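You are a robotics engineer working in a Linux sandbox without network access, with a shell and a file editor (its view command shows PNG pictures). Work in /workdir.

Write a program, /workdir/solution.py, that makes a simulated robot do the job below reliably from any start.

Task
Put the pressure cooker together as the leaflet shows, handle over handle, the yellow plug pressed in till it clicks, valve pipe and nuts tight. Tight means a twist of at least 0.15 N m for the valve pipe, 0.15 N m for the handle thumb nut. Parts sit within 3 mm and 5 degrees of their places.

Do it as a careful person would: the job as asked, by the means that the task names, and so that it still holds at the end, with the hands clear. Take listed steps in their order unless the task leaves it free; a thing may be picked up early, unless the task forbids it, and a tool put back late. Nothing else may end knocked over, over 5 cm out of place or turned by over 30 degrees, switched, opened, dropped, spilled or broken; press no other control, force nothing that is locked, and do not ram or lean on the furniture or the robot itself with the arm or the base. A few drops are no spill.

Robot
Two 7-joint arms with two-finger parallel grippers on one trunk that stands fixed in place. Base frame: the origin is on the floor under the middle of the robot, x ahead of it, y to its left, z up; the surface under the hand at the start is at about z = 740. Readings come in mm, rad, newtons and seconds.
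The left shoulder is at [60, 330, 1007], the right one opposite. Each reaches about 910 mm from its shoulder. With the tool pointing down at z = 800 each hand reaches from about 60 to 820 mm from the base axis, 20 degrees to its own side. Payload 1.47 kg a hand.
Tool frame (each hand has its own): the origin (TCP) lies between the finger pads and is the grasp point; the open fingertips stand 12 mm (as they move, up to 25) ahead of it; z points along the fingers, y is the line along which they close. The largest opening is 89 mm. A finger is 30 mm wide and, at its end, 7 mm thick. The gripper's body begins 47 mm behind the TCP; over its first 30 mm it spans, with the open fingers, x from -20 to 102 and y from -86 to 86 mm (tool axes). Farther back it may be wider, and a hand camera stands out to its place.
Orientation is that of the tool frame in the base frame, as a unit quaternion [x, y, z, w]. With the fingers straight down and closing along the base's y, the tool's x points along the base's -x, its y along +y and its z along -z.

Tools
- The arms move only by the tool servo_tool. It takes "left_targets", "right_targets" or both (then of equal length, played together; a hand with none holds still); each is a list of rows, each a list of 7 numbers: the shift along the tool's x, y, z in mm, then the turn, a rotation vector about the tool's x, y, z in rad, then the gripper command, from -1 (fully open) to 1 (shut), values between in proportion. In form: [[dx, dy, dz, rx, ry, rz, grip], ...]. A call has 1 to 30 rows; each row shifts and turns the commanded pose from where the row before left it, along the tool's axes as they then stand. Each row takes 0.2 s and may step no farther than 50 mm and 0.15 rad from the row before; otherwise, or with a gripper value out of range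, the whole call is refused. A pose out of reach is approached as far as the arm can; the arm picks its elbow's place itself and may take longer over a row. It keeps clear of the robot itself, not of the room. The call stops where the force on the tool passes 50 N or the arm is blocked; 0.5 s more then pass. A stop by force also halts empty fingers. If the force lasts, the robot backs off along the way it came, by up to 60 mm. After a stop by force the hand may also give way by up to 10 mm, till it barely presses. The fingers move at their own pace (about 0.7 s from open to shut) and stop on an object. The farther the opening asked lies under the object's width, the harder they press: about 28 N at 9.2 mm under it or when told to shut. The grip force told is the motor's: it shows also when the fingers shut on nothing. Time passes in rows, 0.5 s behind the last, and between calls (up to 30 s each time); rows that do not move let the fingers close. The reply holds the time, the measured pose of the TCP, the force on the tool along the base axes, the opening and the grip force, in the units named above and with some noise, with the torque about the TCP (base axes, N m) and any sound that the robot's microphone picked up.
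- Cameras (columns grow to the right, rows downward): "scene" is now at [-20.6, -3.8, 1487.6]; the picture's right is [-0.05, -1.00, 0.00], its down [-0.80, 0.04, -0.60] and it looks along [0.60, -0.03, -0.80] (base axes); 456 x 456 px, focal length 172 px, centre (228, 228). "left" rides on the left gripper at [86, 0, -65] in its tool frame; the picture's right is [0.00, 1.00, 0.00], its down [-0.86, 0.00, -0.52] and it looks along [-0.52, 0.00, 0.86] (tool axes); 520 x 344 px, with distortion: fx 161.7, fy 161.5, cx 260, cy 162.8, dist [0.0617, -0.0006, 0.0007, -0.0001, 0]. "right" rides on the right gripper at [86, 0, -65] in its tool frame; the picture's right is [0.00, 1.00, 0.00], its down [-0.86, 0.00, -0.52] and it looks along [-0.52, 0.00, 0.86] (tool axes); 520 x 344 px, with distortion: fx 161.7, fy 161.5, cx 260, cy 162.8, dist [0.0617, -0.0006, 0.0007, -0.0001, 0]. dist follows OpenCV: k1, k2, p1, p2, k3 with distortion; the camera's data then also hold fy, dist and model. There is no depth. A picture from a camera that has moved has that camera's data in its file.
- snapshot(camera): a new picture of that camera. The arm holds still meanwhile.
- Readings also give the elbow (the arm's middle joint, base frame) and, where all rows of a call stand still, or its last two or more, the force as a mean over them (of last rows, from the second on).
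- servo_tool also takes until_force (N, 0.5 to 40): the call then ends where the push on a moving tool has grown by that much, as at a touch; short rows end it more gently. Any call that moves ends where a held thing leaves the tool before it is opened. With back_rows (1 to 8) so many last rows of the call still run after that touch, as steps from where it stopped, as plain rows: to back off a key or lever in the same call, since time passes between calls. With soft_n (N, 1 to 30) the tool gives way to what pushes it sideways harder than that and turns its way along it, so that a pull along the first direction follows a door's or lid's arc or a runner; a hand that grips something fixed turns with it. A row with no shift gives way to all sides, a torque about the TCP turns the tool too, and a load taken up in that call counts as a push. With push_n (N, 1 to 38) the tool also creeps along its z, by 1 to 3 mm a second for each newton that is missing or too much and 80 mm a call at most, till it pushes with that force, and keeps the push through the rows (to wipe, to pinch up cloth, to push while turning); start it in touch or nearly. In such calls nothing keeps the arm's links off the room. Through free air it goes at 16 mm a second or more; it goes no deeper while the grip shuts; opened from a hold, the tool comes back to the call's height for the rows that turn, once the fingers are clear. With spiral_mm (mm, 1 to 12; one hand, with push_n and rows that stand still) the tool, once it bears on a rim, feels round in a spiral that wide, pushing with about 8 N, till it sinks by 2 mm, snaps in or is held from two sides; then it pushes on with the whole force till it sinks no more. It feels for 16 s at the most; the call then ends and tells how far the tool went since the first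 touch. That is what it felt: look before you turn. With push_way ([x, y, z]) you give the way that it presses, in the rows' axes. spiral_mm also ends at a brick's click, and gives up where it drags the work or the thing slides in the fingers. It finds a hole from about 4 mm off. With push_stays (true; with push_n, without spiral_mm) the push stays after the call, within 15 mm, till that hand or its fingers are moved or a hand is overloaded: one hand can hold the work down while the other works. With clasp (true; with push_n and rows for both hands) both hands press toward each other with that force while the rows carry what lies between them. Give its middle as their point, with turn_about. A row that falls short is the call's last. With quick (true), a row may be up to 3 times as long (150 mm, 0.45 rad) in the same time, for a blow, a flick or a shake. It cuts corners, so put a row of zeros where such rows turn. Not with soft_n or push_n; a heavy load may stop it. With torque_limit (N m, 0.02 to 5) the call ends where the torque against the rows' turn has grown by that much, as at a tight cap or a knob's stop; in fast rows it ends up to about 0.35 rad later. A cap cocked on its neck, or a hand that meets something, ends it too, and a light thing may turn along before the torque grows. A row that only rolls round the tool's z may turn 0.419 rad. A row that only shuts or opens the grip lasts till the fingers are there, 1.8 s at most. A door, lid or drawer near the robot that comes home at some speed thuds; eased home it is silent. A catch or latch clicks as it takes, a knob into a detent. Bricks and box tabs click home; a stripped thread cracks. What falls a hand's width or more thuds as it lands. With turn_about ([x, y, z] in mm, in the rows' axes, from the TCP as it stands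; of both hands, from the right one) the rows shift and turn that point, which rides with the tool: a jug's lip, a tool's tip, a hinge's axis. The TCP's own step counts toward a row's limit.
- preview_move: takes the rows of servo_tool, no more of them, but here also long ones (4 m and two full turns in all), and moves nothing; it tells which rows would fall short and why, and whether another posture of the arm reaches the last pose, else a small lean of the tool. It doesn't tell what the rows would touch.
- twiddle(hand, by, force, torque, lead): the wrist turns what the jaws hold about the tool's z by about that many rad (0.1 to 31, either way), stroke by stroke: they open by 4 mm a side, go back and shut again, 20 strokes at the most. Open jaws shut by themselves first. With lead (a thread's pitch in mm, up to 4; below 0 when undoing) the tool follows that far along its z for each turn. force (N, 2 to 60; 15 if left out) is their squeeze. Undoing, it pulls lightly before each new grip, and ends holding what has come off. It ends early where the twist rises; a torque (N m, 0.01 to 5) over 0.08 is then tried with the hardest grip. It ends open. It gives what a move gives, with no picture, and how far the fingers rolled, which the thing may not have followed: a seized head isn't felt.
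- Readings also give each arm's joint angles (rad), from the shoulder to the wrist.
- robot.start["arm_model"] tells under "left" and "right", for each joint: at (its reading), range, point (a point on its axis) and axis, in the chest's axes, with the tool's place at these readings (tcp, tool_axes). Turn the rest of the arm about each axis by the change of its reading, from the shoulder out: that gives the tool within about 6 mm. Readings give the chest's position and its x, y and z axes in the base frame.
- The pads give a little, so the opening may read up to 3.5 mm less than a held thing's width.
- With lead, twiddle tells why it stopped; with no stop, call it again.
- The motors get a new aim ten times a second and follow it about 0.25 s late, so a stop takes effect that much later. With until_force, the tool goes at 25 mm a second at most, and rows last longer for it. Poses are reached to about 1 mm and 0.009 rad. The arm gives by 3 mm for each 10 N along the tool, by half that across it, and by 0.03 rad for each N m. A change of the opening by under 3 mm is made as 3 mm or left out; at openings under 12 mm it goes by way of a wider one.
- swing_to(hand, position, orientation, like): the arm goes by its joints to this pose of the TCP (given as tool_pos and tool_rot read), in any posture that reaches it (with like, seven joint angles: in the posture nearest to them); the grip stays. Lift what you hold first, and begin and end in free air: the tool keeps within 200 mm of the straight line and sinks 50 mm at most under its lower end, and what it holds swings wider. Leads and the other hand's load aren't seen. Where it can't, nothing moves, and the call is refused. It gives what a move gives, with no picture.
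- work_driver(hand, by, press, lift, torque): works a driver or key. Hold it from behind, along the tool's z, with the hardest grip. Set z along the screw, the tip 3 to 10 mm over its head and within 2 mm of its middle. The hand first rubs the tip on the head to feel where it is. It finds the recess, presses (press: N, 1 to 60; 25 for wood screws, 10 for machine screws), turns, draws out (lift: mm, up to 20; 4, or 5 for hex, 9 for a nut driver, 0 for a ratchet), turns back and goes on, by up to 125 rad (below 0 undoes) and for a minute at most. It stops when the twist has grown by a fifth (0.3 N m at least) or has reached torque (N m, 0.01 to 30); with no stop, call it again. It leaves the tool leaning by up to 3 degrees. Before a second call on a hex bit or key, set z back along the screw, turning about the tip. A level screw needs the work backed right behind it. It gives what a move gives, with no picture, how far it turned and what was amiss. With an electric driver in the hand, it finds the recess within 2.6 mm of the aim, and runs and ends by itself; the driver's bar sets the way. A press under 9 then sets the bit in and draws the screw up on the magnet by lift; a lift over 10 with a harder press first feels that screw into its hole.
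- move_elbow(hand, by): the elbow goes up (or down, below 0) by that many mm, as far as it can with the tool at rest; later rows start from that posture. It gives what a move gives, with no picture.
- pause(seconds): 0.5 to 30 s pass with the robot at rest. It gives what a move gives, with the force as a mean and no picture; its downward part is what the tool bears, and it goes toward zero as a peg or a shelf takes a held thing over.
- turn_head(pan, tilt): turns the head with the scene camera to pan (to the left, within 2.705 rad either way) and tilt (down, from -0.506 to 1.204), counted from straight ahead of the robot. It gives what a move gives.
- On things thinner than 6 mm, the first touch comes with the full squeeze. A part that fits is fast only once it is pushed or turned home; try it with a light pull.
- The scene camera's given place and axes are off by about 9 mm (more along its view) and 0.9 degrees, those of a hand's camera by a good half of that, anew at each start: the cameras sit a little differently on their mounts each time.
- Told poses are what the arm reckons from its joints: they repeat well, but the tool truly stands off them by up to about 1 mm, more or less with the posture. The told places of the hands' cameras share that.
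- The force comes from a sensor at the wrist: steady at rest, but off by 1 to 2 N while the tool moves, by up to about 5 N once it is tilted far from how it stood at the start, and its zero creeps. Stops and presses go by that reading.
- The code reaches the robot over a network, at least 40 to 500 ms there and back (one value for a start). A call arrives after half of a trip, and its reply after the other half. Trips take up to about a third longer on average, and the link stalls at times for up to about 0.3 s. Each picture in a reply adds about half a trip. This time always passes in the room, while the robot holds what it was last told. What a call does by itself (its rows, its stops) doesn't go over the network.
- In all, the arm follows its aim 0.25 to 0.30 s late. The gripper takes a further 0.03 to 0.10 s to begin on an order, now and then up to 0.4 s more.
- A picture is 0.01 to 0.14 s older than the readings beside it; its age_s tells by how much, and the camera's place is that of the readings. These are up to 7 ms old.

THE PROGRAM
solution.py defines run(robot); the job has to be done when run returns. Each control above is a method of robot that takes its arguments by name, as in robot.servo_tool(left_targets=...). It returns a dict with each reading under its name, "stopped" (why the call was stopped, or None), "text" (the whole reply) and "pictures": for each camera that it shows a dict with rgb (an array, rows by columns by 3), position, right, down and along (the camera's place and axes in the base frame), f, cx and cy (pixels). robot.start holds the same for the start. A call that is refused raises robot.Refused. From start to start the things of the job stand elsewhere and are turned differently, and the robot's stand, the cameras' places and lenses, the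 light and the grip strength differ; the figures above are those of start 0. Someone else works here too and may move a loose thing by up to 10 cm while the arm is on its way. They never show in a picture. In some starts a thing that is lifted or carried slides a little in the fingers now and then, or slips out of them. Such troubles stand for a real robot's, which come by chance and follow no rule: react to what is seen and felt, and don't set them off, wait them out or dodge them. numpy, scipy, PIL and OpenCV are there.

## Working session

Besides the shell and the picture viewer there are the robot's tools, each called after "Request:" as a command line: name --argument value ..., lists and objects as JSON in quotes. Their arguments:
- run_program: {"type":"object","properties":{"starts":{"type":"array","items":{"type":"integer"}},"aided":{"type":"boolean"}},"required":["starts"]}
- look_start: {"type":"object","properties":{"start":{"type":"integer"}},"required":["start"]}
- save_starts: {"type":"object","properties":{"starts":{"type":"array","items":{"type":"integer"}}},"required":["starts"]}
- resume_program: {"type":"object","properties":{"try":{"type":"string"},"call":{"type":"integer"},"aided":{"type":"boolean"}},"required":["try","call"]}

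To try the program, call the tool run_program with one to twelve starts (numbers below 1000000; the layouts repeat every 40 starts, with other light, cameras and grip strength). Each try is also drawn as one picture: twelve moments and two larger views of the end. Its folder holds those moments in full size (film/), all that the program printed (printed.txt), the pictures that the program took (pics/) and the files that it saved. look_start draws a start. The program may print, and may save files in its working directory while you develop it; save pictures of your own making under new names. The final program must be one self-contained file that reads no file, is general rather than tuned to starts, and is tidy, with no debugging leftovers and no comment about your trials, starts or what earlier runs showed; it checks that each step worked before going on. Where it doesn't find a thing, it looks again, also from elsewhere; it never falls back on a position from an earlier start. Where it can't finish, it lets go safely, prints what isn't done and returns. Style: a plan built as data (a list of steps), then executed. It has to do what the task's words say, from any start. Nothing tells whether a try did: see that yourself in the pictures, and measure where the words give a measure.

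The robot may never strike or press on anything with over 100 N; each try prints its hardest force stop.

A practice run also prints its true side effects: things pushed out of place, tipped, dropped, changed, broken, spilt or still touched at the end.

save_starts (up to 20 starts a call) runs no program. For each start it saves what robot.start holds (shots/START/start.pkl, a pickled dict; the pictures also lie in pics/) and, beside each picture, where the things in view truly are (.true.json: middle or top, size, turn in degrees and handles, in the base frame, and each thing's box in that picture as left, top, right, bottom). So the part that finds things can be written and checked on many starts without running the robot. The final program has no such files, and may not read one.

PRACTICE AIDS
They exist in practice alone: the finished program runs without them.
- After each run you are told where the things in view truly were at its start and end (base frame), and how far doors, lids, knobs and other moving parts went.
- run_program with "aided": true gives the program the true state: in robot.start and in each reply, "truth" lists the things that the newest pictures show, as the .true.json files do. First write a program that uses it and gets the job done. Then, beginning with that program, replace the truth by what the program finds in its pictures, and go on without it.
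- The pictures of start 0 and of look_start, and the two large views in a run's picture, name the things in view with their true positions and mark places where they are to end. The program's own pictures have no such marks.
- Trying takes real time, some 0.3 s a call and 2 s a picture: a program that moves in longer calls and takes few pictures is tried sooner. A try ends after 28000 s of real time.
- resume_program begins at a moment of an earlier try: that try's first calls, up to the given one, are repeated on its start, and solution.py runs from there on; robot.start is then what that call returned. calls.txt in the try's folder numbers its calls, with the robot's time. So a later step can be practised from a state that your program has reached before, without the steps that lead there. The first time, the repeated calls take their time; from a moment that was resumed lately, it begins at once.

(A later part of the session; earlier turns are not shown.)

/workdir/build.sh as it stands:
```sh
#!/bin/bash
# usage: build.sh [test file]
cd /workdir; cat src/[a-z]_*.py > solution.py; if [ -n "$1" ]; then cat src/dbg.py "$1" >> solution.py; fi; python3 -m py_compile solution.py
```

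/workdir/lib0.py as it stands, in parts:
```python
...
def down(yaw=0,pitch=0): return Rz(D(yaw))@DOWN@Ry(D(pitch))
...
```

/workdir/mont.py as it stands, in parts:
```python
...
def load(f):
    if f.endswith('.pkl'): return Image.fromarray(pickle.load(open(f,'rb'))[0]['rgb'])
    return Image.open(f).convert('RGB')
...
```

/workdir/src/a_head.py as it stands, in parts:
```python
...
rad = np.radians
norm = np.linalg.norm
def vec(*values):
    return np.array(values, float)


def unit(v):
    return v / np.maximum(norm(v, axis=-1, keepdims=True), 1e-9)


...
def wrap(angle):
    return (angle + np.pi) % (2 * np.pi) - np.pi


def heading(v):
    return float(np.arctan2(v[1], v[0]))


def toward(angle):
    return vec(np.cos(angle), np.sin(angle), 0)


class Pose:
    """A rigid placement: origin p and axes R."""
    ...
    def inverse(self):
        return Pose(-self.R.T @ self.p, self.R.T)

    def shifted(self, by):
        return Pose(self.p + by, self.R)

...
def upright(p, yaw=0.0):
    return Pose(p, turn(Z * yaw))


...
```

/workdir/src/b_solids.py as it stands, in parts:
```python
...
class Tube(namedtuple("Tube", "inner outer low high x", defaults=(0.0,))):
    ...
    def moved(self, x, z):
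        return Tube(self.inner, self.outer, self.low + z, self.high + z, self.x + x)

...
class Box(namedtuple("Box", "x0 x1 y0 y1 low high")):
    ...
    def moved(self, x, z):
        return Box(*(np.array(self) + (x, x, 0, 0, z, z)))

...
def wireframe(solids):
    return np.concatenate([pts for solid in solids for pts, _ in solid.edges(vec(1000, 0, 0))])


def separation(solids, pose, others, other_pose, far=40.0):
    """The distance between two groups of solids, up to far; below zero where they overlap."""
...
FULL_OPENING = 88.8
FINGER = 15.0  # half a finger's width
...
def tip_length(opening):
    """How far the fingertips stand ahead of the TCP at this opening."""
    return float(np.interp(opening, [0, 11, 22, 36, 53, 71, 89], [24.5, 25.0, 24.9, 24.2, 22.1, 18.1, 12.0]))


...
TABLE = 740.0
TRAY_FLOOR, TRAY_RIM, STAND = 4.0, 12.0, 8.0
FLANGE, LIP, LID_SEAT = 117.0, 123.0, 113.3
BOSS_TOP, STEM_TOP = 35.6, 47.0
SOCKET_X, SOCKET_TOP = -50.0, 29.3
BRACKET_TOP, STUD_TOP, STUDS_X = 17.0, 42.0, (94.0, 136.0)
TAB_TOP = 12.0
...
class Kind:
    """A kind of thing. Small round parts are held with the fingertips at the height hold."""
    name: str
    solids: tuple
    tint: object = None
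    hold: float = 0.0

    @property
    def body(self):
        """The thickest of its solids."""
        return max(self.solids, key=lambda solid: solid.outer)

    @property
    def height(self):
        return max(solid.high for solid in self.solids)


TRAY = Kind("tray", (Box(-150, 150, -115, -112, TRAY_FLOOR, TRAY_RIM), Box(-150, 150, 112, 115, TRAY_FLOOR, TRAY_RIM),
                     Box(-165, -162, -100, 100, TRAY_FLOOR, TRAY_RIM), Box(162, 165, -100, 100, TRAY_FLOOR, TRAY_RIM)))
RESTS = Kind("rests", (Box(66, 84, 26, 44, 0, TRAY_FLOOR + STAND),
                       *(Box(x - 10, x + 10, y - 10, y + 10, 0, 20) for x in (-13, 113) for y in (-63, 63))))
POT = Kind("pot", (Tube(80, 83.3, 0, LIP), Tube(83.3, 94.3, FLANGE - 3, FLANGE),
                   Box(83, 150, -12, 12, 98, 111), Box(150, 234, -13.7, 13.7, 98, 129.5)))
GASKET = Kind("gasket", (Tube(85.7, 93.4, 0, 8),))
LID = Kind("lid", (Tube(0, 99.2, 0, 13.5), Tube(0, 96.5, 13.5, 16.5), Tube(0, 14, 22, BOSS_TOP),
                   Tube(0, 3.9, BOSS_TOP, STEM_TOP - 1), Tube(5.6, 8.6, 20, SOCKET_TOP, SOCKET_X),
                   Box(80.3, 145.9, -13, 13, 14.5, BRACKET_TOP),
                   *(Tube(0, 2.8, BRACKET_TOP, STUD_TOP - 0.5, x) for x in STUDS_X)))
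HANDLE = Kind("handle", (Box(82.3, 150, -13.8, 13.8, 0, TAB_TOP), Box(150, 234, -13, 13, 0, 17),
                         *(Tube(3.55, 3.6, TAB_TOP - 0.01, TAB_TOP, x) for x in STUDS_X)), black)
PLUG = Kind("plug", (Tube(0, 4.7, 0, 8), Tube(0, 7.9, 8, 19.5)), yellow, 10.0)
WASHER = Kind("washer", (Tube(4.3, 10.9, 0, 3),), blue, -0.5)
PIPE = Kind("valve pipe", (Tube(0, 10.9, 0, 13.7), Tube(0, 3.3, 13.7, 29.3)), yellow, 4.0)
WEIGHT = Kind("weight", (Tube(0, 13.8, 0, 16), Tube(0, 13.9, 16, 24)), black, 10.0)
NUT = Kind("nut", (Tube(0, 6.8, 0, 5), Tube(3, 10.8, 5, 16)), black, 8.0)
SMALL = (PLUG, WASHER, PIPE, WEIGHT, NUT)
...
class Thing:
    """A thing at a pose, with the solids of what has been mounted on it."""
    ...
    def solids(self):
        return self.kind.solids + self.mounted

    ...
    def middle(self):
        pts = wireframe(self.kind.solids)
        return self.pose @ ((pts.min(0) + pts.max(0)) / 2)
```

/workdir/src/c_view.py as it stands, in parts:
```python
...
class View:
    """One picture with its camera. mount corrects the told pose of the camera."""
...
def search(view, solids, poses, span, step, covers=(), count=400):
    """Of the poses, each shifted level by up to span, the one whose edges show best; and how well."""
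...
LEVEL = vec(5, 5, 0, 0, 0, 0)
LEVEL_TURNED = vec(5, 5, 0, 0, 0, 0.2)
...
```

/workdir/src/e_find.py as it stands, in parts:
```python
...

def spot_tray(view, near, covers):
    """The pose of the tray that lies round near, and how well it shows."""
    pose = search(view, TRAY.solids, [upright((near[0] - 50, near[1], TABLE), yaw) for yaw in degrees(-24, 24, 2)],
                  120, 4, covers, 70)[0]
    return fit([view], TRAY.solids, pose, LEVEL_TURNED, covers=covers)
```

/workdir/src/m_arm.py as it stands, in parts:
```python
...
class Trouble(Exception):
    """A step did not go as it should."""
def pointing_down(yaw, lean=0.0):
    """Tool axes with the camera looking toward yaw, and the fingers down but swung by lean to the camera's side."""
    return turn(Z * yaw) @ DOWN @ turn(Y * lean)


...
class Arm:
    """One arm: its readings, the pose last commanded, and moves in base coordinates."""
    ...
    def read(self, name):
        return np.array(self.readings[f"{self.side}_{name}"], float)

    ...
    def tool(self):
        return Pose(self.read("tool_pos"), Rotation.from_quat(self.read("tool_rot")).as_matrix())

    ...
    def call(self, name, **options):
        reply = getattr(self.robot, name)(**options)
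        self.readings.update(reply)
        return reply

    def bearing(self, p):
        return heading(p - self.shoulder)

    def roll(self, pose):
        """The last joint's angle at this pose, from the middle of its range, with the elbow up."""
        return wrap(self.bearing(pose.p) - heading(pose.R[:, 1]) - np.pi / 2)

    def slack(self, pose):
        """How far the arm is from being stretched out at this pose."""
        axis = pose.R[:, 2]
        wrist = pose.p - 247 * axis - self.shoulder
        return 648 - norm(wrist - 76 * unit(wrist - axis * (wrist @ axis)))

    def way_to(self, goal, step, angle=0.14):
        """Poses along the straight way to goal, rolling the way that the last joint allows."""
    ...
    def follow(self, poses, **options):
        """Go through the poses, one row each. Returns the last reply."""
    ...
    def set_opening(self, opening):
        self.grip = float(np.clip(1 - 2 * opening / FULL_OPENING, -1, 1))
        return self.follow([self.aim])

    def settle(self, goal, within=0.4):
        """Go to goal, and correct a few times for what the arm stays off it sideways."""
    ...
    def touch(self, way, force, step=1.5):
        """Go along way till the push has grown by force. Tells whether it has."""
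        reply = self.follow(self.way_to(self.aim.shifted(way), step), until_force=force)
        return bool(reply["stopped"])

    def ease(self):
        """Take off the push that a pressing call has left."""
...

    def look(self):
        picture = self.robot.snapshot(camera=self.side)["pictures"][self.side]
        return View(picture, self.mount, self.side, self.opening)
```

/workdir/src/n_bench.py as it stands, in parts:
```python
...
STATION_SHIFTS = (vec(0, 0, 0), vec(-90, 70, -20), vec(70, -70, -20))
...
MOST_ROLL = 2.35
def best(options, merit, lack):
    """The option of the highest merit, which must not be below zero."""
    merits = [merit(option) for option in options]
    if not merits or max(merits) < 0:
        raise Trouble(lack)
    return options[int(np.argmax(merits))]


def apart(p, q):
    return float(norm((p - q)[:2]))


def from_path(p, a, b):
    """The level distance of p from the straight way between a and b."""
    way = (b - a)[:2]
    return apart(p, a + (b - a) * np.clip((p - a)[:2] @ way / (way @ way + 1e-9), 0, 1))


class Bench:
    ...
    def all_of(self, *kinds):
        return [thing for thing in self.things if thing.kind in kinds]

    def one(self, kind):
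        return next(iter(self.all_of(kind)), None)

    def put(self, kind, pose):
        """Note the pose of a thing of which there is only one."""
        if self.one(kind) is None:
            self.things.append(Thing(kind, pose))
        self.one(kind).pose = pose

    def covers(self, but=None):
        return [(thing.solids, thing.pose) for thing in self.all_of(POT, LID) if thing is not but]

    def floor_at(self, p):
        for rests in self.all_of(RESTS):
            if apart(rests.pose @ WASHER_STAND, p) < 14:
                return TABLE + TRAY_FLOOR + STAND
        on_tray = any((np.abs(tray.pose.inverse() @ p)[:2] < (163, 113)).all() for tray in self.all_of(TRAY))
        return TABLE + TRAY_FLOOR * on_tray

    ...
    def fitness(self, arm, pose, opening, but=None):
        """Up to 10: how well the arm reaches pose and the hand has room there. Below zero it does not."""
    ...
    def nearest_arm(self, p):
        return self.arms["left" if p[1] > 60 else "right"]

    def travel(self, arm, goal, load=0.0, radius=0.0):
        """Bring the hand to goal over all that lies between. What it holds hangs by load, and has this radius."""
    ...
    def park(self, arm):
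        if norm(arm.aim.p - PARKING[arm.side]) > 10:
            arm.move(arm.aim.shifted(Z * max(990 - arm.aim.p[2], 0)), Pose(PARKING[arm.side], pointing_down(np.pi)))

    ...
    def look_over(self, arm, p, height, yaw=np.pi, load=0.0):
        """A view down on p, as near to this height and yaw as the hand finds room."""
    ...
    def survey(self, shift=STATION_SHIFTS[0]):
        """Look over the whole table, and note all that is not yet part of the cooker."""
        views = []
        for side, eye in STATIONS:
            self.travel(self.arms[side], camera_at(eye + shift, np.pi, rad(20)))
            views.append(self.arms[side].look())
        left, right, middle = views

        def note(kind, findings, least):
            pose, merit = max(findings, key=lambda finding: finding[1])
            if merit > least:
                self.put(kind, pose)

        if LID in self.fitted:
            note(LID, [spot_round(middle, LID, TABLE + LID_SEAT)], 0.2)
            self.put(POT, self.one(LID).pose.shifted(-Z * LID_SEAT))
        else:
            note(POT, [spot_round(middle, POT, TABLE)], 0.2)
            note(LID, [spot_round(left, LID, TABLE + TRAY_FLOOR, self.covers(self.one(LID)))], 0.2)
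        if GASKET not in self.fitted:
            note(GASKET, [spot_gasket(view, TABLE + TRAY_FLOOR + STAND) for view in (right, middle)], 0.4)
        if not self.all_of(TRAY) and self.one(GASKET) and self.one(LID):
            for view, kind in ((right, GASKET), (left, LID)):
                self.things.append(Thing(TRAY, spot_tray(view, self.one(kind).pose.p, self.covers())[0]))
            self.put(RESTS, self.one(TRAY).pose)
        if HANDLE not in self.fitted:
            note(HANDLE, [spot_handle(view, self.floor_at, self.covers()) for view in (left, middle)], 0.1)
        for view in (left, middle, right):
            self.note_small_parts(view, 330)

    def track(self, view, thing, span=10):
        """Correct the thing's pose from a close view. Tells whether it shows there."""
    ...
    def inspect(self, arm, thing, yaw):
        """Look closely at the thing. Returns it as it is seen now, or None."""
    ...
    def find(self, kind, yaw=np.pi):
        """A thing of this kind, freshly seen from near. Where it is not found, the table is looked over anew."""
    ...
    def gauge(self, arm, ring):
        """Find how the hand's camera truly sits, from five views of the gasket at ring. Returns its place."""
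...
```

```bash
cd /workdir && python3 - <<'E'
p='/workdir/src/b_solids.py'; s=open(p).read()
old=s[s.index('TRAY = Kind("tray"'):s.index('RESTS = Kind(')]
new='''def tray_rims(half):
    return (Box(-150, 150, -half, 3 - half, TRAY_FLOOR, TRAY_RIM), Box(-150, 150, half - 3, half, TRAY_FLOOR, TRAY_RIM),
            Box(-165, -162, -100, 100, TRAY_FLOOR, TRAY_RIM), Box(162, 165, -100, 100, TRAY_FLOOR, TRAY_RIM))


TRAYS = Kind("tray of the gasket", tray_rims(115)), Kind("tray of the lid", tray_rims(120))
'''
s=s.replace(old,new)
s=s.replace('''    @property
    def height(self):''','''    @property
    def width(self):
        return 2 * self.body.outer

    @property
    def height(self):''')
open(p,'w').write(s)
p='/workdir/src/e_find.py'; s=open(p).read()
old=s[s.index('def spot_tray('):]
new='''def spot_tray(view, kind, near, covers):
    """The pose of the tray that lies round near."""
    poses = [upright((near[0] - 45, near[1], TABLE), yaw) for yaw in degrees(-24, 24, 2)]
    return fit([view], kind.solids, search(view, kind.solids, poses, 100, 4, covers, 70)[0], LEVEL_TURNED, covers=covers)[0]
'''
s=s.replace(old,new)
open(p,'w').write(s)
p='/workdir/src/n_bench.py'; s=open(p).read()
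s=s.replace('for tray in self.all_of(TRAY))','for tray in self.all_of(*TRAYS))')
old=s[s.index('        if not self.all_of(TRAY) and'):s.index('        if HANDLE not in self.fitted:')]
new='''        if not self.one(RESTS) and self.one(GASKET) and self.one(LID):
            for tray, view, kind in zip(TRAYS, (right, left), (GASKET, LID)):
                self.put(tray, spot_tray(view, tray, self.one(kind).pose.p, self.covers()))
            self.put(RESTS, self.one(TRAYS[0]).pose)
'''
s=s.replace(old,new)
open(p,'w').write(s)
E
cat > src/o_hands.py <<'E'

# ---------------------------------------------------------------- taking things up and setting them down

HOVER = 32.0
PECKS = [radius * toward(angle) for radius, count in ((0, 1), (0.9, 6), (1.8, 10))
         for angle in np.linspace(0, 2 * np.pi, count, endpoint=False)]

Grip = namedtuple("Grip", "pose opening width")


def tips_at(p, axes, width):
    """The tool pose with these axes that has the middle of the fingertips at p, when they hold this width."""
    return Pose(p - axes[:, 2] * tip_length(width), axes)


def is_lying(thing):
    return abs(thing.pose.R[2, 2]) < 0.5


def ready_grips(thing):
    """Grips on a small part from which it can be set on its seat: they leave its lower end free."""
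    kind, axis = thing.kind, thing.pose.R[:, 2]
    if is_lying(thing):
        lean = rad(8)
        tips = thing.pose @ (Z * (kind.hold + FINGER)) + Z * (FINGER * np.sin(lean) - kind.body.outer)
        poses = [tips_at(tips, pointing_down(heading(-axis), -lean), kind.width)]
    else:
        poses = [tips_at(thing.pose @ (Z * kind.hold), pointing_down(yaw), kind.width) for yaw in degrees(0, 345, 15)]
    return [Grip(pose, kind.width + room, kind.width) for pose in poses for room in (16, 9)]


def spare_grips(thing):
    """Grips on a small part that are only good for laying it elsewhere."""
    kind, lying, grips = thing.kind, is_lying(thing), []
    centre = thing.pose @ (Z * (kind.body.low + kind.body.high) / 2)
    floor = (thing.pose @ wireframe(kind.solids))[:, 2].min()
    heights = [floor] + [floor + TRAY_RIM - TRAY_FLOOR + 0.8] * bool(centre[2] - floor > 9.5)
    for turned, lean, side, z in product(degrees(0, 330, 90 if lying else 30), degrees(-24, 24, 12), (-8, 0, 8), heights):
        axes = pointing_down(heading(thing.pose.R[:, 2 if lying else 0]) + turned, lean)
        endwise = lying and abs(np.sin(turned)) > 0.5
        width, p = (kind.height, thing.middle) if endwise else (kind.width, centre)
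        if side * lean >= 0 and not (endwise and kind is PIPE):
            tips = vec(p[0], p[1], z + FINGER * abs(np.sin(lean))) + side * unit(axes[:, 0] * (1, 1, 0))
            grips.append(Grip(tips_at(tips, axes, width), width + 10, width))
    return grips


class Hands(Bench):
    """The bench, with ways to take things up and to set them down."""

    def grip_merit(self, arm, thing, grip):
        merit = self.fitness(arm, grip.pose, grip.opening, thing)
        return merit if merit < 0 else (min(merit, 6) + 0.2 * min(grip.opening - grip.width, 16)
                                        + 1 + np.cos(grip.pose.yaw) + 20 * (1 - grip.pose.R[2, 2]))

    def still_there(self, view, thing):
        if thing.kind in SMALL:
            found = small_parts(view, self.floor_at, self.covers(), 220)
            return any(other.kind.tint is thing.kind.tint and apart(other.middle, thing.middle) < 4.5 for other in found)
        seen = Thing(thing.kind, thing.pose, thing.mounted)
        return self.track(view, seen, 4) and apart(seen.middle, thing.middle) < 4

    def take(self, arm, thing, grip):
        """Close the hand on the thing. Returns the thing's pose in the tool frame."""
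        arm.set_opening(grip.opening)
        self.travel(arm, grip.pose.shifted(Z * HOVER))
        if not self.still_there(arm.look(), thing):
            raise Trouble(f"the {thing.kind.name} is no longer where it was seen")
        arm.settle(arm.aim, 0.7)
        arm.touch(-Z * (HOVER - 3), 5, 5)
        if arm.tool.p[2] > grip.pose.p[2] + 6:
            raise Trouble(f"the fingers met something on their way to the {thing.kind.name}")
        arm.settle(grip.pose.shifted(Z * 3))
        if is_lying(thing):
            arm.touch(-Z * 6, 3)
        else:
            arm.touch(-Z * 3, 4)
        arm.set_opening(0)
        if abs(arm.opening - grip.width) > 2.5:
            raise Trouble(f"the fingers missed the {thing.kind.name}")
        held = arm.tool.inverse() @ thing.pose
        return held.shifted((grip.pose.inverse() @ thing.pose).p[1] * Y - held.p[1] * Y)

    def lift(self, arm, thing, width):
        arm.move(arm.aim.shifted(Z * 25), step=10)
        self.check_grip(arm, thing.kind, width)

    def check_grip(self, arm, kind, width):
        if arm.opening < width - 2.5:
            raise Trouble(f"the {kind.name} slipped out of the fingers")

    def let_go(self, arm, opening):
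        arm.set_opening(opening)
        arm.move(arm.aim.shifted(Z * 30), step=15)

    def shift(self, arm, thing):
        """Lay a small part where, and turned so that, a ready grip has room."""
        grips = [grip for grip in spare_grips(thing) if arm.slack(grip.pose) > 0]
        grip = best(grips, lambda grip: self.grip_merit(arm, thing, grip), f"the {thing.kind.name} is out of reach")
        tray, centre = self.one(TRAYS[0]).pose, vec(*thing.middle[:2], self.floor_at(thing.middle))
        moves = [upright(tray @ vec(x, y, TRAY_FLOOR), yaw) @ Pose(-centre)
                 for x, y, yaw in product(range(-110, 71, 45), (-50, 0, 50), degrees(0, 330, 30))]

        def merit(move):
            laid = Thing(thing.kind, move @ thing.pose)
            ready = min(ready_grips(laid), key=lambda ready: abs(arm.roll(ready.pose)))
            if max(abs(arm.roll(ready.pose)) + 0.5, abs(arm.roll(move @ grip.pose))) > MOST_ROLL:
                return -1
            room = min(self.fitness(arm, move @ grip.pose, grip.opening, thing),
                       self.fitness(arm, ready.pose, ready.opening, thing))
            return room and room * (2 - abs(arm.roll(ready.pose)) / 3 - apart(laid.middle, centre) / 1000)

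        move = best(moves, merit, f"there is no room to lay the {thing.kind.name} down")
        self.take(arm, thing, grip)
        self.lift(arm, thing, grip.width)
        thing.pose = move @ thing.pose
        self.travel(arm, (move @ grip.pose).shifted(Z * 12))
        arm.touch(-Z * 16, 3)
        self.let_go(arm, grip.opening)

    def fetch(self, kind):
        """Take up a small part of this kind. Returns the arm, and the part's pose in the tool frame."""
        for _ in range(3):
            thing = self.find(kind)
            arm = self.nearest_arm(thing.middle)
            merit, grip = max(((self.grip_merit(arm, thing, grip), grip) for grip in ready_grips(thing)),
                              key=lambda choice: choice[0])
            if merit > 0:
                held = self.take(arm, thing, grip)
                self.things.remove(thing)
                self.lift(arm, thing, grip.width)
                return arm, held
            self.shift(arm, thing)
        raise Trouble(f"the {kind.name} could not be taken up")

    def insert(self, arm, goal, seat):
        """Lower what is held to the tool pose goal, trying round about till it has entered the seat."""
        for offset in PECKS:
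            arm.settle(goal.shifted(offset + Z * (seat.mouth + 2)), 0.3)
            arm.touch(-Z * (seat.mouth + 5), seat.push)
            if arm.tool.p[2] - goal.p[2] < seat.mouth - seat.entry:
                return
            arm.move(arm.aim.shifted(Z * 3))
        raise Trouble(f"the {seat.kind.name} did not go on its seat")
E
cat > src/p_steps.py <<'E'

# ---------------------------------------------------------------- the steps

# A place on the lid: the part's origin there, how high over it the part first meets the mark (the lid's
# solids that take it), how far it must then sink to have entered, and under what push.
Seat = namedtuple("Seat", "kind x z mouth entry push mark")
PLUG_SEAT = Seat(PLUG, SOCKET_X, SOCKET_TOP - 8, 8, 2.5, 7, LID.solids[4:5])
WASHER_SEAT = Seat(WASHER, 0, BOSS_TOP, 11.4, 6, 3, LID.solids[2:4])
PIPE_SEAT = Seat(PIPE, 0, BOSS_TOP + 3, 8.4, 1.8, 3, LID.solids[2:4])
WEIGHT_SEAT = Seat(WEIGHT, 0, BOSS_TOP + 16.7, 15.6, 10, 3, (PIPE.body.moved(0, BOSS_TOP + 3),))
HANDLE_SEAT = Seat(HANDLE, 0, BRACKET_TOP, 25, 19, 4, ())
NUT_SEATS = [Seat(NUT, x, BRACKET_TOP + TAB_TOP, 13, 1.2, 2.5, ()) for x in STUDS_X]
STROKE = 4.2


class Job(Hands):
    def get_bearings(self):
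        """Find the things on the table, and gauge the right camera at the gasket."""
        for shift in STATION_SHIFTS:
            self.survey(shift)
            if self.one(RESTS) and self.one(POT):
                gasket = self.one(GASKET)
                gasket.pose = Pose(self.gauge(self.arms["right"], gasket.pose.p))
                return
        raise Trouble("pot, lid and gasket were not all found")

    def pot_merit(self, goal):
        """How well both hands can work at the pot and beside it, once it is drawn to goal."""
        start = self.one(POT).pose.p
        over = Pose(goal.p + (55, 0, 200), pointing_down(np.pi))
        room = [separation(POT.solids[:1], goal, tray.kind.solids, tray.pose) for tray in self.all_of(*TRAYS)]
        room += [min(apart(thing.middle, goal.p) - 135, from_path(thing.middle, start, goal.p) - 100)
                 for thing in self.all_of(*SMALL)]
        room += [arm.slack(over) for arm in self.arms.values()]
        return 100 + min(25, *room) - 0.04 * abs(goal.p[1])

    def stand_pot(self):
        """Draw the pot to where both hands reach it, with its handle toward the robot."""
        x = max(520, self.one(TRAYS[0]).pose.p[0] - 110)
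        for _ in range(4):
            pot = self.find(POT)
            goal = best([upright((x, y, TABLE), np.pi) for y in range(-140, 141, 10)], self.pot_merit, "no room for the pot")
            angle = wrap(goal.yaw - pot.pose.yaw)
            if abs(pot.pose.p[0] - x) < 15 and abs(angle) < rad(15) and self.pot_merit(pot.pose) > self.pot_merit(goal) - 8:
                return
            grips = [Grip(Pose((185, 0, 128), pointing_down(yaw)), 60, 27.5) for yaw in (0, np.pi)]
            grips += [Grip(upright(np.zeros(3), at) @ Pose((87, 0, 127), pointing_down(yaw)), 50, 14.3)
                      for at in degrees(30, 330, 15) for yaw in (np.pi / 2, -np.pi / 2)]
            angles = [angle] + [angle - np.sign(angle) * 2 * np.pi] * (abs(angle) > 2.6)

            def way(angle, count):
                return [upright(pot.pose.p + share * (goal.p - pot.pose.p), pot.pose.yaw + share * angle)
                        for share in np.linspace(0, 1, count)]

            def merit(option):
                arm, grip, angle = option
                poses = [pose @ grip.pose for pose in way(angle, 9)]
                rolls = np.unwrap([arm.roll(pose) for pose in poses])
                room = min(20 * (MOST_ROLL - np.abs(rolls).max()), *(arm.slack(pose.shifted(Z * HOVER)) / 3 for pose in poses))
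                return room if room < 0 else min(room, 12) + 6 * (grip.width > 20)

            arm, grip, angle = best(list(product(self.arms.values(), grips, angles)), merit, "the pot is out of reach")
            self.take(arm, pot, grip._replace(pose=pot.pose @ grip.pose))
            held = pot.pose.inverse() @ arm.aim
            count = int(max(apart(goal.p, pot.pose.p) / 10, abs(angle) / 0.06)) + 3
            stopped = arm.follow([pose @ held for pose in way(angle, count)])["stopped"]
            pot.pose = upright(vec(*(arm.tool @ held.inverse()).p[:2], TABLE), (arm.tool @ held.inverse()).yaw)
            self.let_go(arm, grip.opening)
        raise Trouble("the pot did not come to its place")

    def lay_gasket(self):
        arm, pot = self.arms["right"], self.find(POT)
        gasket = self.find(GASKET)
        grips = [Grip(upright(gasket.pose.p, at) @ Pose((89.6, 0, 25.3), pointing_down(yaw)), 30, 8.3)
                 for at in degrees(0, 345, 15) for yaw in (np.pi / 2, -np.pi / 2)]
        move = pot.pose.p + Z * FLANGE - gasket.pose.p
        grip = best(grips, lambda grip: min(self.grip_merit(arm, gasket, grip),
                                            2 * self.fitness(arm, grip.pose.shifted(move + Z * 20), grip.opening)),
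                    "there is no room to take the gasket")
        held = self.take(arm, gasket, grip)
        self.lift(arm, gasket, grip.width)
        self.travel(arm, grip.pose.shifted(move + Z * 35), 45, 190)
        self.check_grip(arm, GASKET, grip.width)
        view = arm.look()
        self.track(view, pot, 4)
        seen, misfit = fit_ring(view, arm.tool @ held, tilting=True)
        goal = Pose(pot.pose.p + Z * LIP, gasket.pose.R) @ held.inverse()
        arm.settle(goal.shifted(Z * 6))
        arm.touch(-Z * 14, 3)
        self.let_go(arm, 20)
        gasket.pose = Pose(pot.pose.p + Z * FLANGE)
        view = self.look_over(arm, gasket.pose.p, 190)
        if not (self.track(view, pot, 4) and self.track(view, gasket)) or apart(gasket.pose.p, pot.pose.p) > 3.2:
            raise Trouble("the gasket does not lie in its place")
        self.things.remove(gasket)
        self.fitted.append(GASKET)
        pot.mounted = (GASKET.body.moved(0, FLANGE),)

    def gauge_left(self):
        pot = self.one(POT)
        self.gauge(self.arms["left"], pot.pose.p + Z * FLANGE)

    def set_lid(self):
        arm, pot = self.arms["left"], self.one(POT)
        self.inspect(arm, pot, np.pi)
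        lid = self.find(LID)
        move = pot.pose.shifted(Z * LID_SEAT) @ lid.pose.inverse()
        grips = [Grip(tips_at(lid.pose @ (Z * 23), pointing_down(yaw), 27.9), 50, 27.9) for yaw in degrees(0, 345, 15)]
        grip = best(grips, lambda grip: min(self.grip_merit(arm, lid, grip),
                                            self.grip_merit(arm, lid, grip._replace(pose=move @ grip.pose))),
                    "there is no room to take the lid")
        held = self.take(arm, lid, grip)
        self.lift(arm, lid, grip.width)
        self.travel(arm, (move @ grip.pose).shifted(Z * 40), 65, 150)
        self.check_grip(arm, LID, grip.width)
        view = arm.look()
        goal = pot.pose.shifted(Z * LID_SEAT) @ held.inverse()
        arm.settle(goal.shifted(Z * 24))
        arm.touch(-Z * 30, 6)
        self.let_go(arm, 50)
        lid.pose = pot.pose.shifted(Z * LID_SEAT)
        self.fitted.append(LID)
        if not self.inspect(arm, lid, np.pi):
            raise Trouble("the lid does not lie in its place")

    def sight(self, arm, seat, yaw=np.pi, load=0.0):
        """Look down on the seat. Returns the pose that the part is to have there, and the view."""
        lid = self.one(LID)
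        at = vec(np.mean(STUDS_X) if seat is HANDLE_SEAT else seat.x, 0, seat.z + seat.mouth)
        view = self.look_over(arm, lid.pose @ at, 135, yaw, load)
        if not self.track(view, lid):
            raise Trouble("the cooker is no longer where it was seen")
        pose = fit([view], seat.mark, lid.pose, LEVEL, (1.5, 1.2), [(lid.mounted, lid.pose)][:len(lid.mounted)])[0] if seat.mark else lid.pose
        return pose @ Pose((seat.x, 0, seat.z)), view

    def mount(self, seat):
        self.fitted.append(seat.kind)
        self.one(LID).mounted += tuple(solid.moved(seat.x, seat.z) for solid in seat.kind.solids)

    def place(self, seat):
        """Fetch a small part and set it on its seat. Returns the arm, still holding it."""
        kind = seat.kind
        arm, held = self.fetch(kind)
        pose, view = self.sight(arm, seat, load=kind.hold)
        self.check_grip(arm, kind, kind.width)
        goals = [upright(pose.p, yaw) @ held.inverse() for yaw in degrees(0, 350, 10)]

        def merit(goal):
            room = self.fitness(arm, goal.shifted(Z * (seat.mouth + 10)), kind.width + 12)
            return room if room < 0 else room + 1 + np.cos(goal.yaw if goal.R[2, 2] < -0.8 else arm.roll(goal))

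        goal = best(goals, merit, f"there is no room to set the {kind.name} down")
        self.travel(arm, goal.shifted(Z * (seat.mouth + 14)), 25 + kind.hold)
        self.check_grip(arm, kind, kind.width)
        view = arm.look()
        self.insert(arm, goal, seat)
        return arm

    def leave(self, arm, seat):
        self.let_go(arm, seat.kind.width + 12)

    def put_on(self, seat):
        self.leave(self.place(seat), seat)
        self.mount(seat)

    def press_in(self, seat):
        arm = self.place(seat)
        self.leave(arm, seat)
        pose = self.sight(arm, seat)[0]
        arm.set_opening(0)
        top = tips_at(pose @ (Z * seat.kind.height), pointing_down(np.pi), 0)
        self.travel(arm, top.shifted(Z * 14))
        arm.settle(arm.aim)
        arm.touch(-Z * 18, 4)
        arm.follow([arm.aim] * 12, push_n=36)
        arm.ease()
        self.let_go(arm, 40)
        self.mount(seat)

    def screw_on(self, seat, pitch, push):
        kind = seat.kind
        arm = self.place(seat)
        if arm.tool.R[2, 2] < -0.99:
            arm.follow([arm.aim @ upright(np.zeros(3), -0.2 * k) for k in range(1, 8)], push_n=3)
            arm.ease()
        self.leave(arm, seat)
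        pose = self.sight(arm, seat)[0]
        axes = pointing_down(arm.bearing(pose.p) + np.pi + STROKE / 2)
        start = tips_at(pose @ (Z * (kind.hold + 5.5)), axes, kind.width)
        arm.set_opening(kind.width + 10)
        self.travel(arm, start.shifted(Z * 20))
        lead = pitch / (2 * np.pi)
        for stroke in range(16):
            arm.settle(start)
            arm.set_opening(0)
            self.check_grip(arm, kind, kind.width)
            poses = [arm.aim @ upright(Z * lead * angle, angle) for angle in np.arange(0.2, STROKE + 0.1, 0.2)]
            stopped = arm.follow(poses, torque_limit=0.08)["stopped"]
            arm.set_opening(kind.width + 10)
            if stopped:
                break
            start = start.shifted(-Z * min(lead * STROKE, max(start.p[2] - pose.p[2] - kind.hold - 24.5, 0)))
            arm.follow([start @ upright(np.zeros(3), angle) for angle in np.linspace(STROKE, 0, 12)[1:]])
        else:
            raise Trouble(f"the {kind.name} did not come down on its thread")
        self.tighten(arm, seat, push)
        self.mount(seat)

    def tighten(self, arm, seat, push):
        kind = seat.kind
        arm.move(arm.aim.shifted(Z * 25))
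        pose = self.sight(arm, seat)[0]
        start = tips_at(pose @ (Z * (kind.body.low + 2)), pointing_down(arm.bearing(pose.p) + np.pi + 0.6), kind.width)
        self.travel(arm, start.shifted(Z * 20))
        arm.settle(start)
        rest = arm.twist()
        arm.set_opening(0)
        arm.follow([arm.aim] * 4, push_n=push)
        for step in (0.3, *[0.08] * 10):
            arm.follow([arm.aim @ upright(np.zeros(3), step)], push_n=push)
            if arm.twist() - rest > 0.19:
                break
        arm.ease()
        self.leave(arm, seat)

    def set_handle(self):
        arm, lid = self.arms["left"], self.one(LID)
        handle = self.find(HANDLE)
        move = lid.pose.shifted(Z * BRACKET_TOP) @ handle.pose.inverse()
        grips = [Grip(handle.pose @ tips_at(vec(168, 0, 2), pointing_down(yaw), 27.5), 46, 27.5) for yaw in (0, np.pi)]
        grip = best(grips, lambda grip: min(self.grip_merit(arm, handle, grip),
                                            self.grip_merit(arm, handle, grip._replace(pose=(move @ grip.pose).shifted(Z * 20)))),
                    "there is no room to take the handle")
        held = self.take(arm, handle, grip)
        self.things.remove(handle)
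        self.lift(arm, handle, grip.width)
        pose, view = self.sight(arm, HANDLE_SEAT, load=10)
        self.check_grip(arm, HANDLE, grip.width)
        goal = pose @ held.inverse()
        self.travel(arm, goal.shifted(Z * 42), 35, 100)
        view = arm.look()
        self.insert(arm, goal, HANDLE_SEAT)
        self.let_go(arm, 46)
        self.mount(HANDLE_SEAT)

    def align_handles(self):
        arm, lid = self.arms["left"], self.one(LID)
        self.inspect(arm, lid, np.pi)
        pose = lid.pose @ tips_at(vec(195, 0, -3), pointing_down(0), 28)
        arm.set_opening(FULL_OPENING)
        self.travel(arm, pose.shifted(Z * 50))
        arm.touch(-Z * 50, 5, 5)
        arm.set_opening(0)
        self.let_go(arm, 60)

    def clear_hands(self):
        for arm in self.arms.values():
            self.park(arm)
E
cat > src/z_plan.py <<'E'

# ---------------------------------------------------------------- the plan

PLAN = [
    ("find the things", Job.get_bearings),
    ("stand the pot within reach", Job.stand_pot),
    ("lay the gasket on the pot", Job.lay_gasket),
    ("gauge the left camera", Job.gauge_left),
    ("set the lid on, handle over handle", Job.set_lid),
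    ("press the plug in", Job.press_in, PLUG_SEAT),
    ("put the washer on", Job.put_on, WASHER_SEAT),
    ("screw the valve pipe tight", Job.screw_on, PIPE_SEAT, 1.25, 8),
    ("put the weight on", Job.put_on, WEIGHT_SEAT),
    ("put the lid handle on", Job.set_handle),
    ("screw the inner thumb nut tight", Job.screw_on, NUT_SEATS[0], 1.0, 6),
    ("screw the outer thumb nut tight", Job.screw_on, NUT_SEATS[1], 1.0, 3),
    ("line the handles up", Job.align_handles),
    ("take the hands away", Job.clear_hands),
]
TRIES = 4


def run(robot):
    job = Job(robot)
    for index, (name, action, *details) in enumerate(PLAN):
        for _ in range(TRIES):
            try:
                action(job, *details)
                break
            except (Trouble, robot.Refused) as trouble:
                print(f"{name}: {trouble}")
                job.recover()
        else:
            job.clear_hands()
            print("Not done:", "; ".join(step[0] for step in PLAN[index:]))
            return
    print("The pressure cooker is put together.")
E
python3 - <<'E'
p='/workdir/src/m_arm.py'; s=open(p).read()
s=s.replace('''    def look(self):''','''    def twist(self):
        """The torque on the tool about the vertical, as a mean of a few readings."""
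        torques = []
        for _ in range(3):
            self.call("pause", seconds=0.5)
            torques.append(self.read("wrist_torque")[2])
        return float(np.mean(torques))

    def look(self):''')
open(p,'w').write(s)
p='/workdir/src/o_hands.py'; s=open(p).read()
s+='''
    def recover(self):
        """Bring both hands into free air, empty."""
        for arm in self.arms.values():
            arm.aim = arm.tool
            if arm.grip > 0.9:
                arm.set_opening(min(arm.opening + 14, FULL_OPENING))
            if arm.aim.p[2] < 960:
                arm.follow(arm.way_to(arm.aim.shifted(Z * 50), 20))
'''
open(p,'w').write(s)
E
cat > src/dbg.py <<'E'


# ======================================================= development only
import pickle, re, time, functools, traceback
np.set_printoptions(precision=1,suppress=True,linewidth=200)
SHORT={'small pressure cooker pot':'pot','lid gasket':'gasket','small pressure cooker lid':'lid','valve washer':'washer','valve weight':'weight','lid handle':'handle','safety plug':'plug','valve pipe':'pipe','handle thumb nut':'nut'}
LOG=open('log.txt','w'); STATE={'n':0,'job':None,'depth':0,'truth':[]}
def log(*a):
    j=STATE['job']; t=j.arms['left'].readings.get('t',0) if j else 0
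    print(f"{t:6.1f}"+' '*(1+STATE['depth']),*a,file=LOG,flush=True)
def pp(P): return f"{P.p.round(1).tolist()} y{np.degrees(P.yaw):.1f} t{np.degrees(P.tilt):.0f}"
def show(v):
    if isinstance(v,Pose): return pp(v)
    if isinstance(v,Arm): return v.side
    if isinstance(v,Thing): return v.kind.name+' '+pp(v.pose)
    if isinstance(v,Kind): return v.name
    if isinstance(v,View): return f"#{getattr(v,'n','?')}"
    if type(v).__name__=='Seat': return 'seat '+v.kind.name
    if isinstance(v,(tuple,list)): return '('+', '.join(map(show,v))+')'
    if isinstance(v,(float,np.floating)): return f"{v:.2f}"
    if isinstance(v,dict): return 'reply'
    return str(v)
def trace(cls,*names):
    for name in names:
        if not hasattr(cls,name): continue
        def make(f,name):
            @functools.wraps(f)
            def g(self,*a,**k):
                log('>',name,*map(show,a)); STATE['depth']+=1
                try: r=f(self,*a,**k)
                except Exception as e:
                    STATE['depth']-=1; log('!',name,repr(e)); raise
                STATE['depth']-=1
                if r is not None: log('<',name,show(r))
                return r
            return g
        setattr(cls,name,make(getattr(cls,name),name))
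def _look(self):
    r=self.robot.snapshot(camera=self.side); p=dict(r['pictures'][self.side]); STATE['n']+=1; n=STATE['n']
    p.update(opening=self.opening,tool=(self.tool.p,self.tool.R),mount=self.mount,side=self.side)
    j=STATE['job']; p['things']=[(t.kind.name,t.pose.p,t.pose.R,[tuple(s) for s in t.mounted]) for t in j.things]; p['fitted']=[k.name for k in j.fitted]
    p['where']=[f.name for f in traceback.extract_stack() if f.name not in('g','_look','run','_run')][-4:]
    pickle.dump((p,r.get('truth')),open(f'v{n:03d}.pkl','wb')); STATE['truth']=r.get('truth') or []
    v=View(p,self.mount,self.side,self.opening); v.n=n
    near=[f"{SHORT[t['name']]}{[int(c) for c in t['centre']]}y{t['yaw']:.0f}t{t['tilt']:.0f}" for t in STATE['truth'] if t['name'] in SHORT and norm(vec(*t['centre'])-self.tool.p)<190]
    log(f'look #{n}',self.side,pp(self.tool),'w',self.opening,'|',' '.join(near).replace(', ',','))
    return v
Arm.look=_look
_call=Arm.call
def _logged(self,name,**o):
    r=_call(self,name,**o); opts={k:v for k,v in o.items() if 'targets' not in k}
    if name!='pause' and (opts or r['stopped'] or r.get('heard') or STATE.get('grip')!=(self.side,self.grip)):
        log('.',self.side,opts,self.tool.p,'F',self.read('force'),'Tz',self.read('wrist_torque')[2],'w',self.opening,(r['stopped'] or '')[:70],('HEARD '+str(r['heard'])) if r.get('heard') else '')
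    STATE['grip']=(self.side,self.grip)
    return r
Arm.call=_logged
_fit=fit
def fit(*a,**k):
    r=_fit(*a,**k)
    if traceback.extract_stack(limit=2)[0].name!='spot_handle': log('fit',pp(r[0]),f'share {r[1]:.2f}')
    return r
_fit_ring=fit_ring
def fit_ring(*a,**k):
    r=_fit_ring(*a,**k); log('fit_ring',pp(r[0]),f'misfit {r[1]:.2f}'); return r
_small=small_parts
def small_parts(*a,**k):
    r=_small(*a,**k); log('small',' '.join(f"{t.kind.name}{t.middle.round(1).tolist()}t{np.degrees(t.pose.tilt):.0f}" for t in r)); return r
trace(Arm,'twist')
trace(Job,'survey','find','gauge','take','shift','insert','sight','tighten','recover','put','still_there','hanging','flip')
_init=Job.__init__
def _job(self,robot): _init(self,robot); STATE['job']=self
Job.__init__=_job
def _step(name,f):
    def g(job,*a):
        log('=====',name); STATE['depth']=0
        pickle.dump(dict(things=[(t.kind.name,t.pose.p,t.pose.R,[tuple(s) for s in t.mounted]) for t in job.things],fitted=[k.name for k in job.fitted],mounts={s:a.mount for s,a in job.arms.items()},t=job.arms['left'].readings.get('t',0)),open(f"state_{[s[0] for s in PLAN].index(name)+STATE.get('first',0)}.pkl",'wb'))
        try: return f(job,*a)
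        except Exception as e:
            log('!!!!!',name,repr(e)); raise
    return g
PLAN[:]=[(s[0],_step(s[0],s[1]),*s[2:]) for s in PLAN]
def resume(folder,index):
    """continue from the saved state before plan step index"""
    st=pickle.load(open(f'/workdir/runs/{folder}/state_{index}.pkl','rb')); del PLAN[:index]; STATE['first']=index
    kinds={k.name:k for k in (*TRAYS,RESTS,POT,GASKET,LID,HANDLE,*SMALL)}
    def _job(self,robot):
        if 'left_tool_pos' not in robot.start: robot.start.update(robot.pause(seconds=.5))
        _init(self,robot); STATE['job']=self
        self.things=[Thing(kinds[n],Pose(p,R),tuple((Tube if len(s)==5 else Box)(*s) for s in m)) for n,p,R,m in st['things']]
        self.fitted=[kinds[n] for n in st['fitted']]
        for s,a in self.arms.items(): a.mount=st['mounts'][s]; a.grip=float(np.clip(1-2*a.opening/88.8,-1,1))
    Job.__init__=_job
E
echo "" > tmp/x0.py; ./build.sh tmp/x0.py && echo ok
```

```text
ok
```

Request:
run_program --starts '[3,4]' --aided true

```text
start 3: the program ran to its end; ended at 119 s after 49 calls; force stops 0; side effects: none; picture: runs/026_start3/film.png
truly, at the start (base frame, mm): small pressure cooker pot middle [678.0, -44.0, 805.0], turned -160.0 degrees; lid gasket middle [665.0, -335.0, 756.0], turned -90.0 degrees; small pressure cooker lid middle [658.0, 340.0, 767.0], turned 166.0 degrees; valve washer middle [690.0, -300.0, 753.0], turned -90.0 degrees; valve weight middle [625.0, -335.0, 757.0], turned -90.0 degrees; lid handle middle [511.0, 377.0, 753.0], turned -104.0 degrees; safety plug middle [515.0, -335.0, 754.0], turned -90.0 degrees; valve pipe middle [685.0, -370.0, 759.0], turned -90.0 degrees; handle thumb nut middle [484.0, -273.0, 752.0],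 turned -23.0 degrees; handle thumb nut middle [525.0, -405.0, 752.0], turned -32.0 degrees; beige tray middle [615.0, -335.0, 746.0], turned -90.0 degrees
truly, at the end (base frame, mm): small pressure cooker pot middle [678.0, -44.0, 805.0], turned -160.0 degrees; lid gasket middle [665.0, -335.0, 756.0], turned -90.0 degrees; small pressure cooker lid middle [658.0, 340.0, 767.0], turned 166.0 degrees; valve washer middle [690.0, -300.0, 753.0], turned -90.0 degrees; valve weight middle [625.0, -335.0, 757.0], turned -90.0 degrees; lid handle middle [511.0, 377.0, 753.0], turned -104.0 degrees; safety plug middle [515.0, -335.0, 754.0], turned -90.0 degrees; valve pipe middle [685.0, -370.0, 759.0], turned -90.0 degrees; handle thumb nut middle [484.0, -273.0, 752.0], turned -23.0 degrees; handle thumb nut middle [525.0, -405.0, 752.0], turned -32.0 degrees; beige tray middle [615.0, -335.0, 746.0], turned -90.0 degrees; brown tray middle [632.0, 347.0, 746.0], turned -104.0 degrees; yellow t-shirt middle [711.0, -601.0, 762.0], its own corners (two of the hem, then the upper outer ends) [[661.0, -624.0, 743.0], [716.0, -595.0, 742.0], [744.0, -662.0, 741.0], [668.0, -486.0, 741.0]], the middle of its top edge [757.0, -565.0, 742.0], 22% lying open
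stand the pot within reach: the pot is no longer where it was seen
stand the pot within reach: the pot is no longer where it was seen
stand the pot within reach: the pot is no longer where it was seen
stand the pot within reach: the pot is no longer where it was seen
Not done: stand the pot within reach; lay the gasket on the pot; gauge the left camera; set the lid on, handle over handle; press the plug in; put the washer on; screw the valve pipe tight; put the weight on; put the lid handle on; screw the inner thumb nut tight; screw the outer thumb nut tight; line the handles up; take the hands away

start 4: the program ran to its end; ended at 187 s after 111 calls; force stops 0; side effects: none; picture: runs/026_start4/film.png
truly, at the start (base frame, mm): small pressure cooker pot middle [711.0, 38.0, 805.0], turned -83.0 degrees; lid gasket middle [715.0, -285.0, 756.0], turned -90.0 degrees; small pressure cooker lid middle [713.0, 413.0, 767.0], turned -163.0 degrees; valve washer middle [740.0, -250.0, 753.0], turned -90.0 degrees; valve weight middle [594.0, -250.0, 757.0], turned 93.0 degrees; lid handle middle [568.0, 368.0, 753.0], turned -73.0 degrees; safety plug middle [547.0, -292.0, 752.0], turned -101.0 degrees; valve pipe middle [735.0, -320.0, 759.0], turned -90.0 degrees; handle thumb nut middle [521.0, -184.0, 752.0], turned 171.0 degrees; handle thumb nut middle [571.0, -382.0, 752.0], turned 124.0 degrees
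truly, at the end (base frame, mm): small pressure cooker pot middle [499.0, 0.0, 805.0], turned 179.0 degrees; lid gasket middle [568.0, -1.0, 861.0], turned -90.0 degrees; small pressure cooker lid middle [713.0, 413.0, 767.0], turned -163.0 degrees; valve washer middle [740.0, -250.0, 753.0], turned -90.0 degrees; valve weight middle [594.0, -250.0, 757.0], turned 93.0 degrees; lid handle middle [568.0, 368.0, 753.0], turned -73.0 degrees; safety plug middle [549.0, -292.0, 752.0], turned -10.0 degrees; handle thumb nut middle [521.0, -184.0, 752.0], turned 171.0 degrees; handle thumb nut middle [571.0, -382.0, 752.0], turned 124.0 degrees; brown tray middle [687.0, 406.0, 746.0], turned -73.0 degrees; beige tray middle [665.0, -285.0, 746.0], turned -90.0 degrees
lay the gasket on the pot: the gasket does not lie in its place
lay the gasket on the pot: the fingers missed the gasket
lay the gasket on the pot: the fingers missed the gasket
lay the gasket on the pot: the fingers missed the gasket
Not done: lay the gasket on the pot; gauge the left camera; set the lid on, handle over handle; press the plug in; put the washer on; screw the valve pipe tight; put the weight on; put the lid handle on; screw the inner thumb nut tight; screw the outer thumb nut tight; line the handles up; take the hands away
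```

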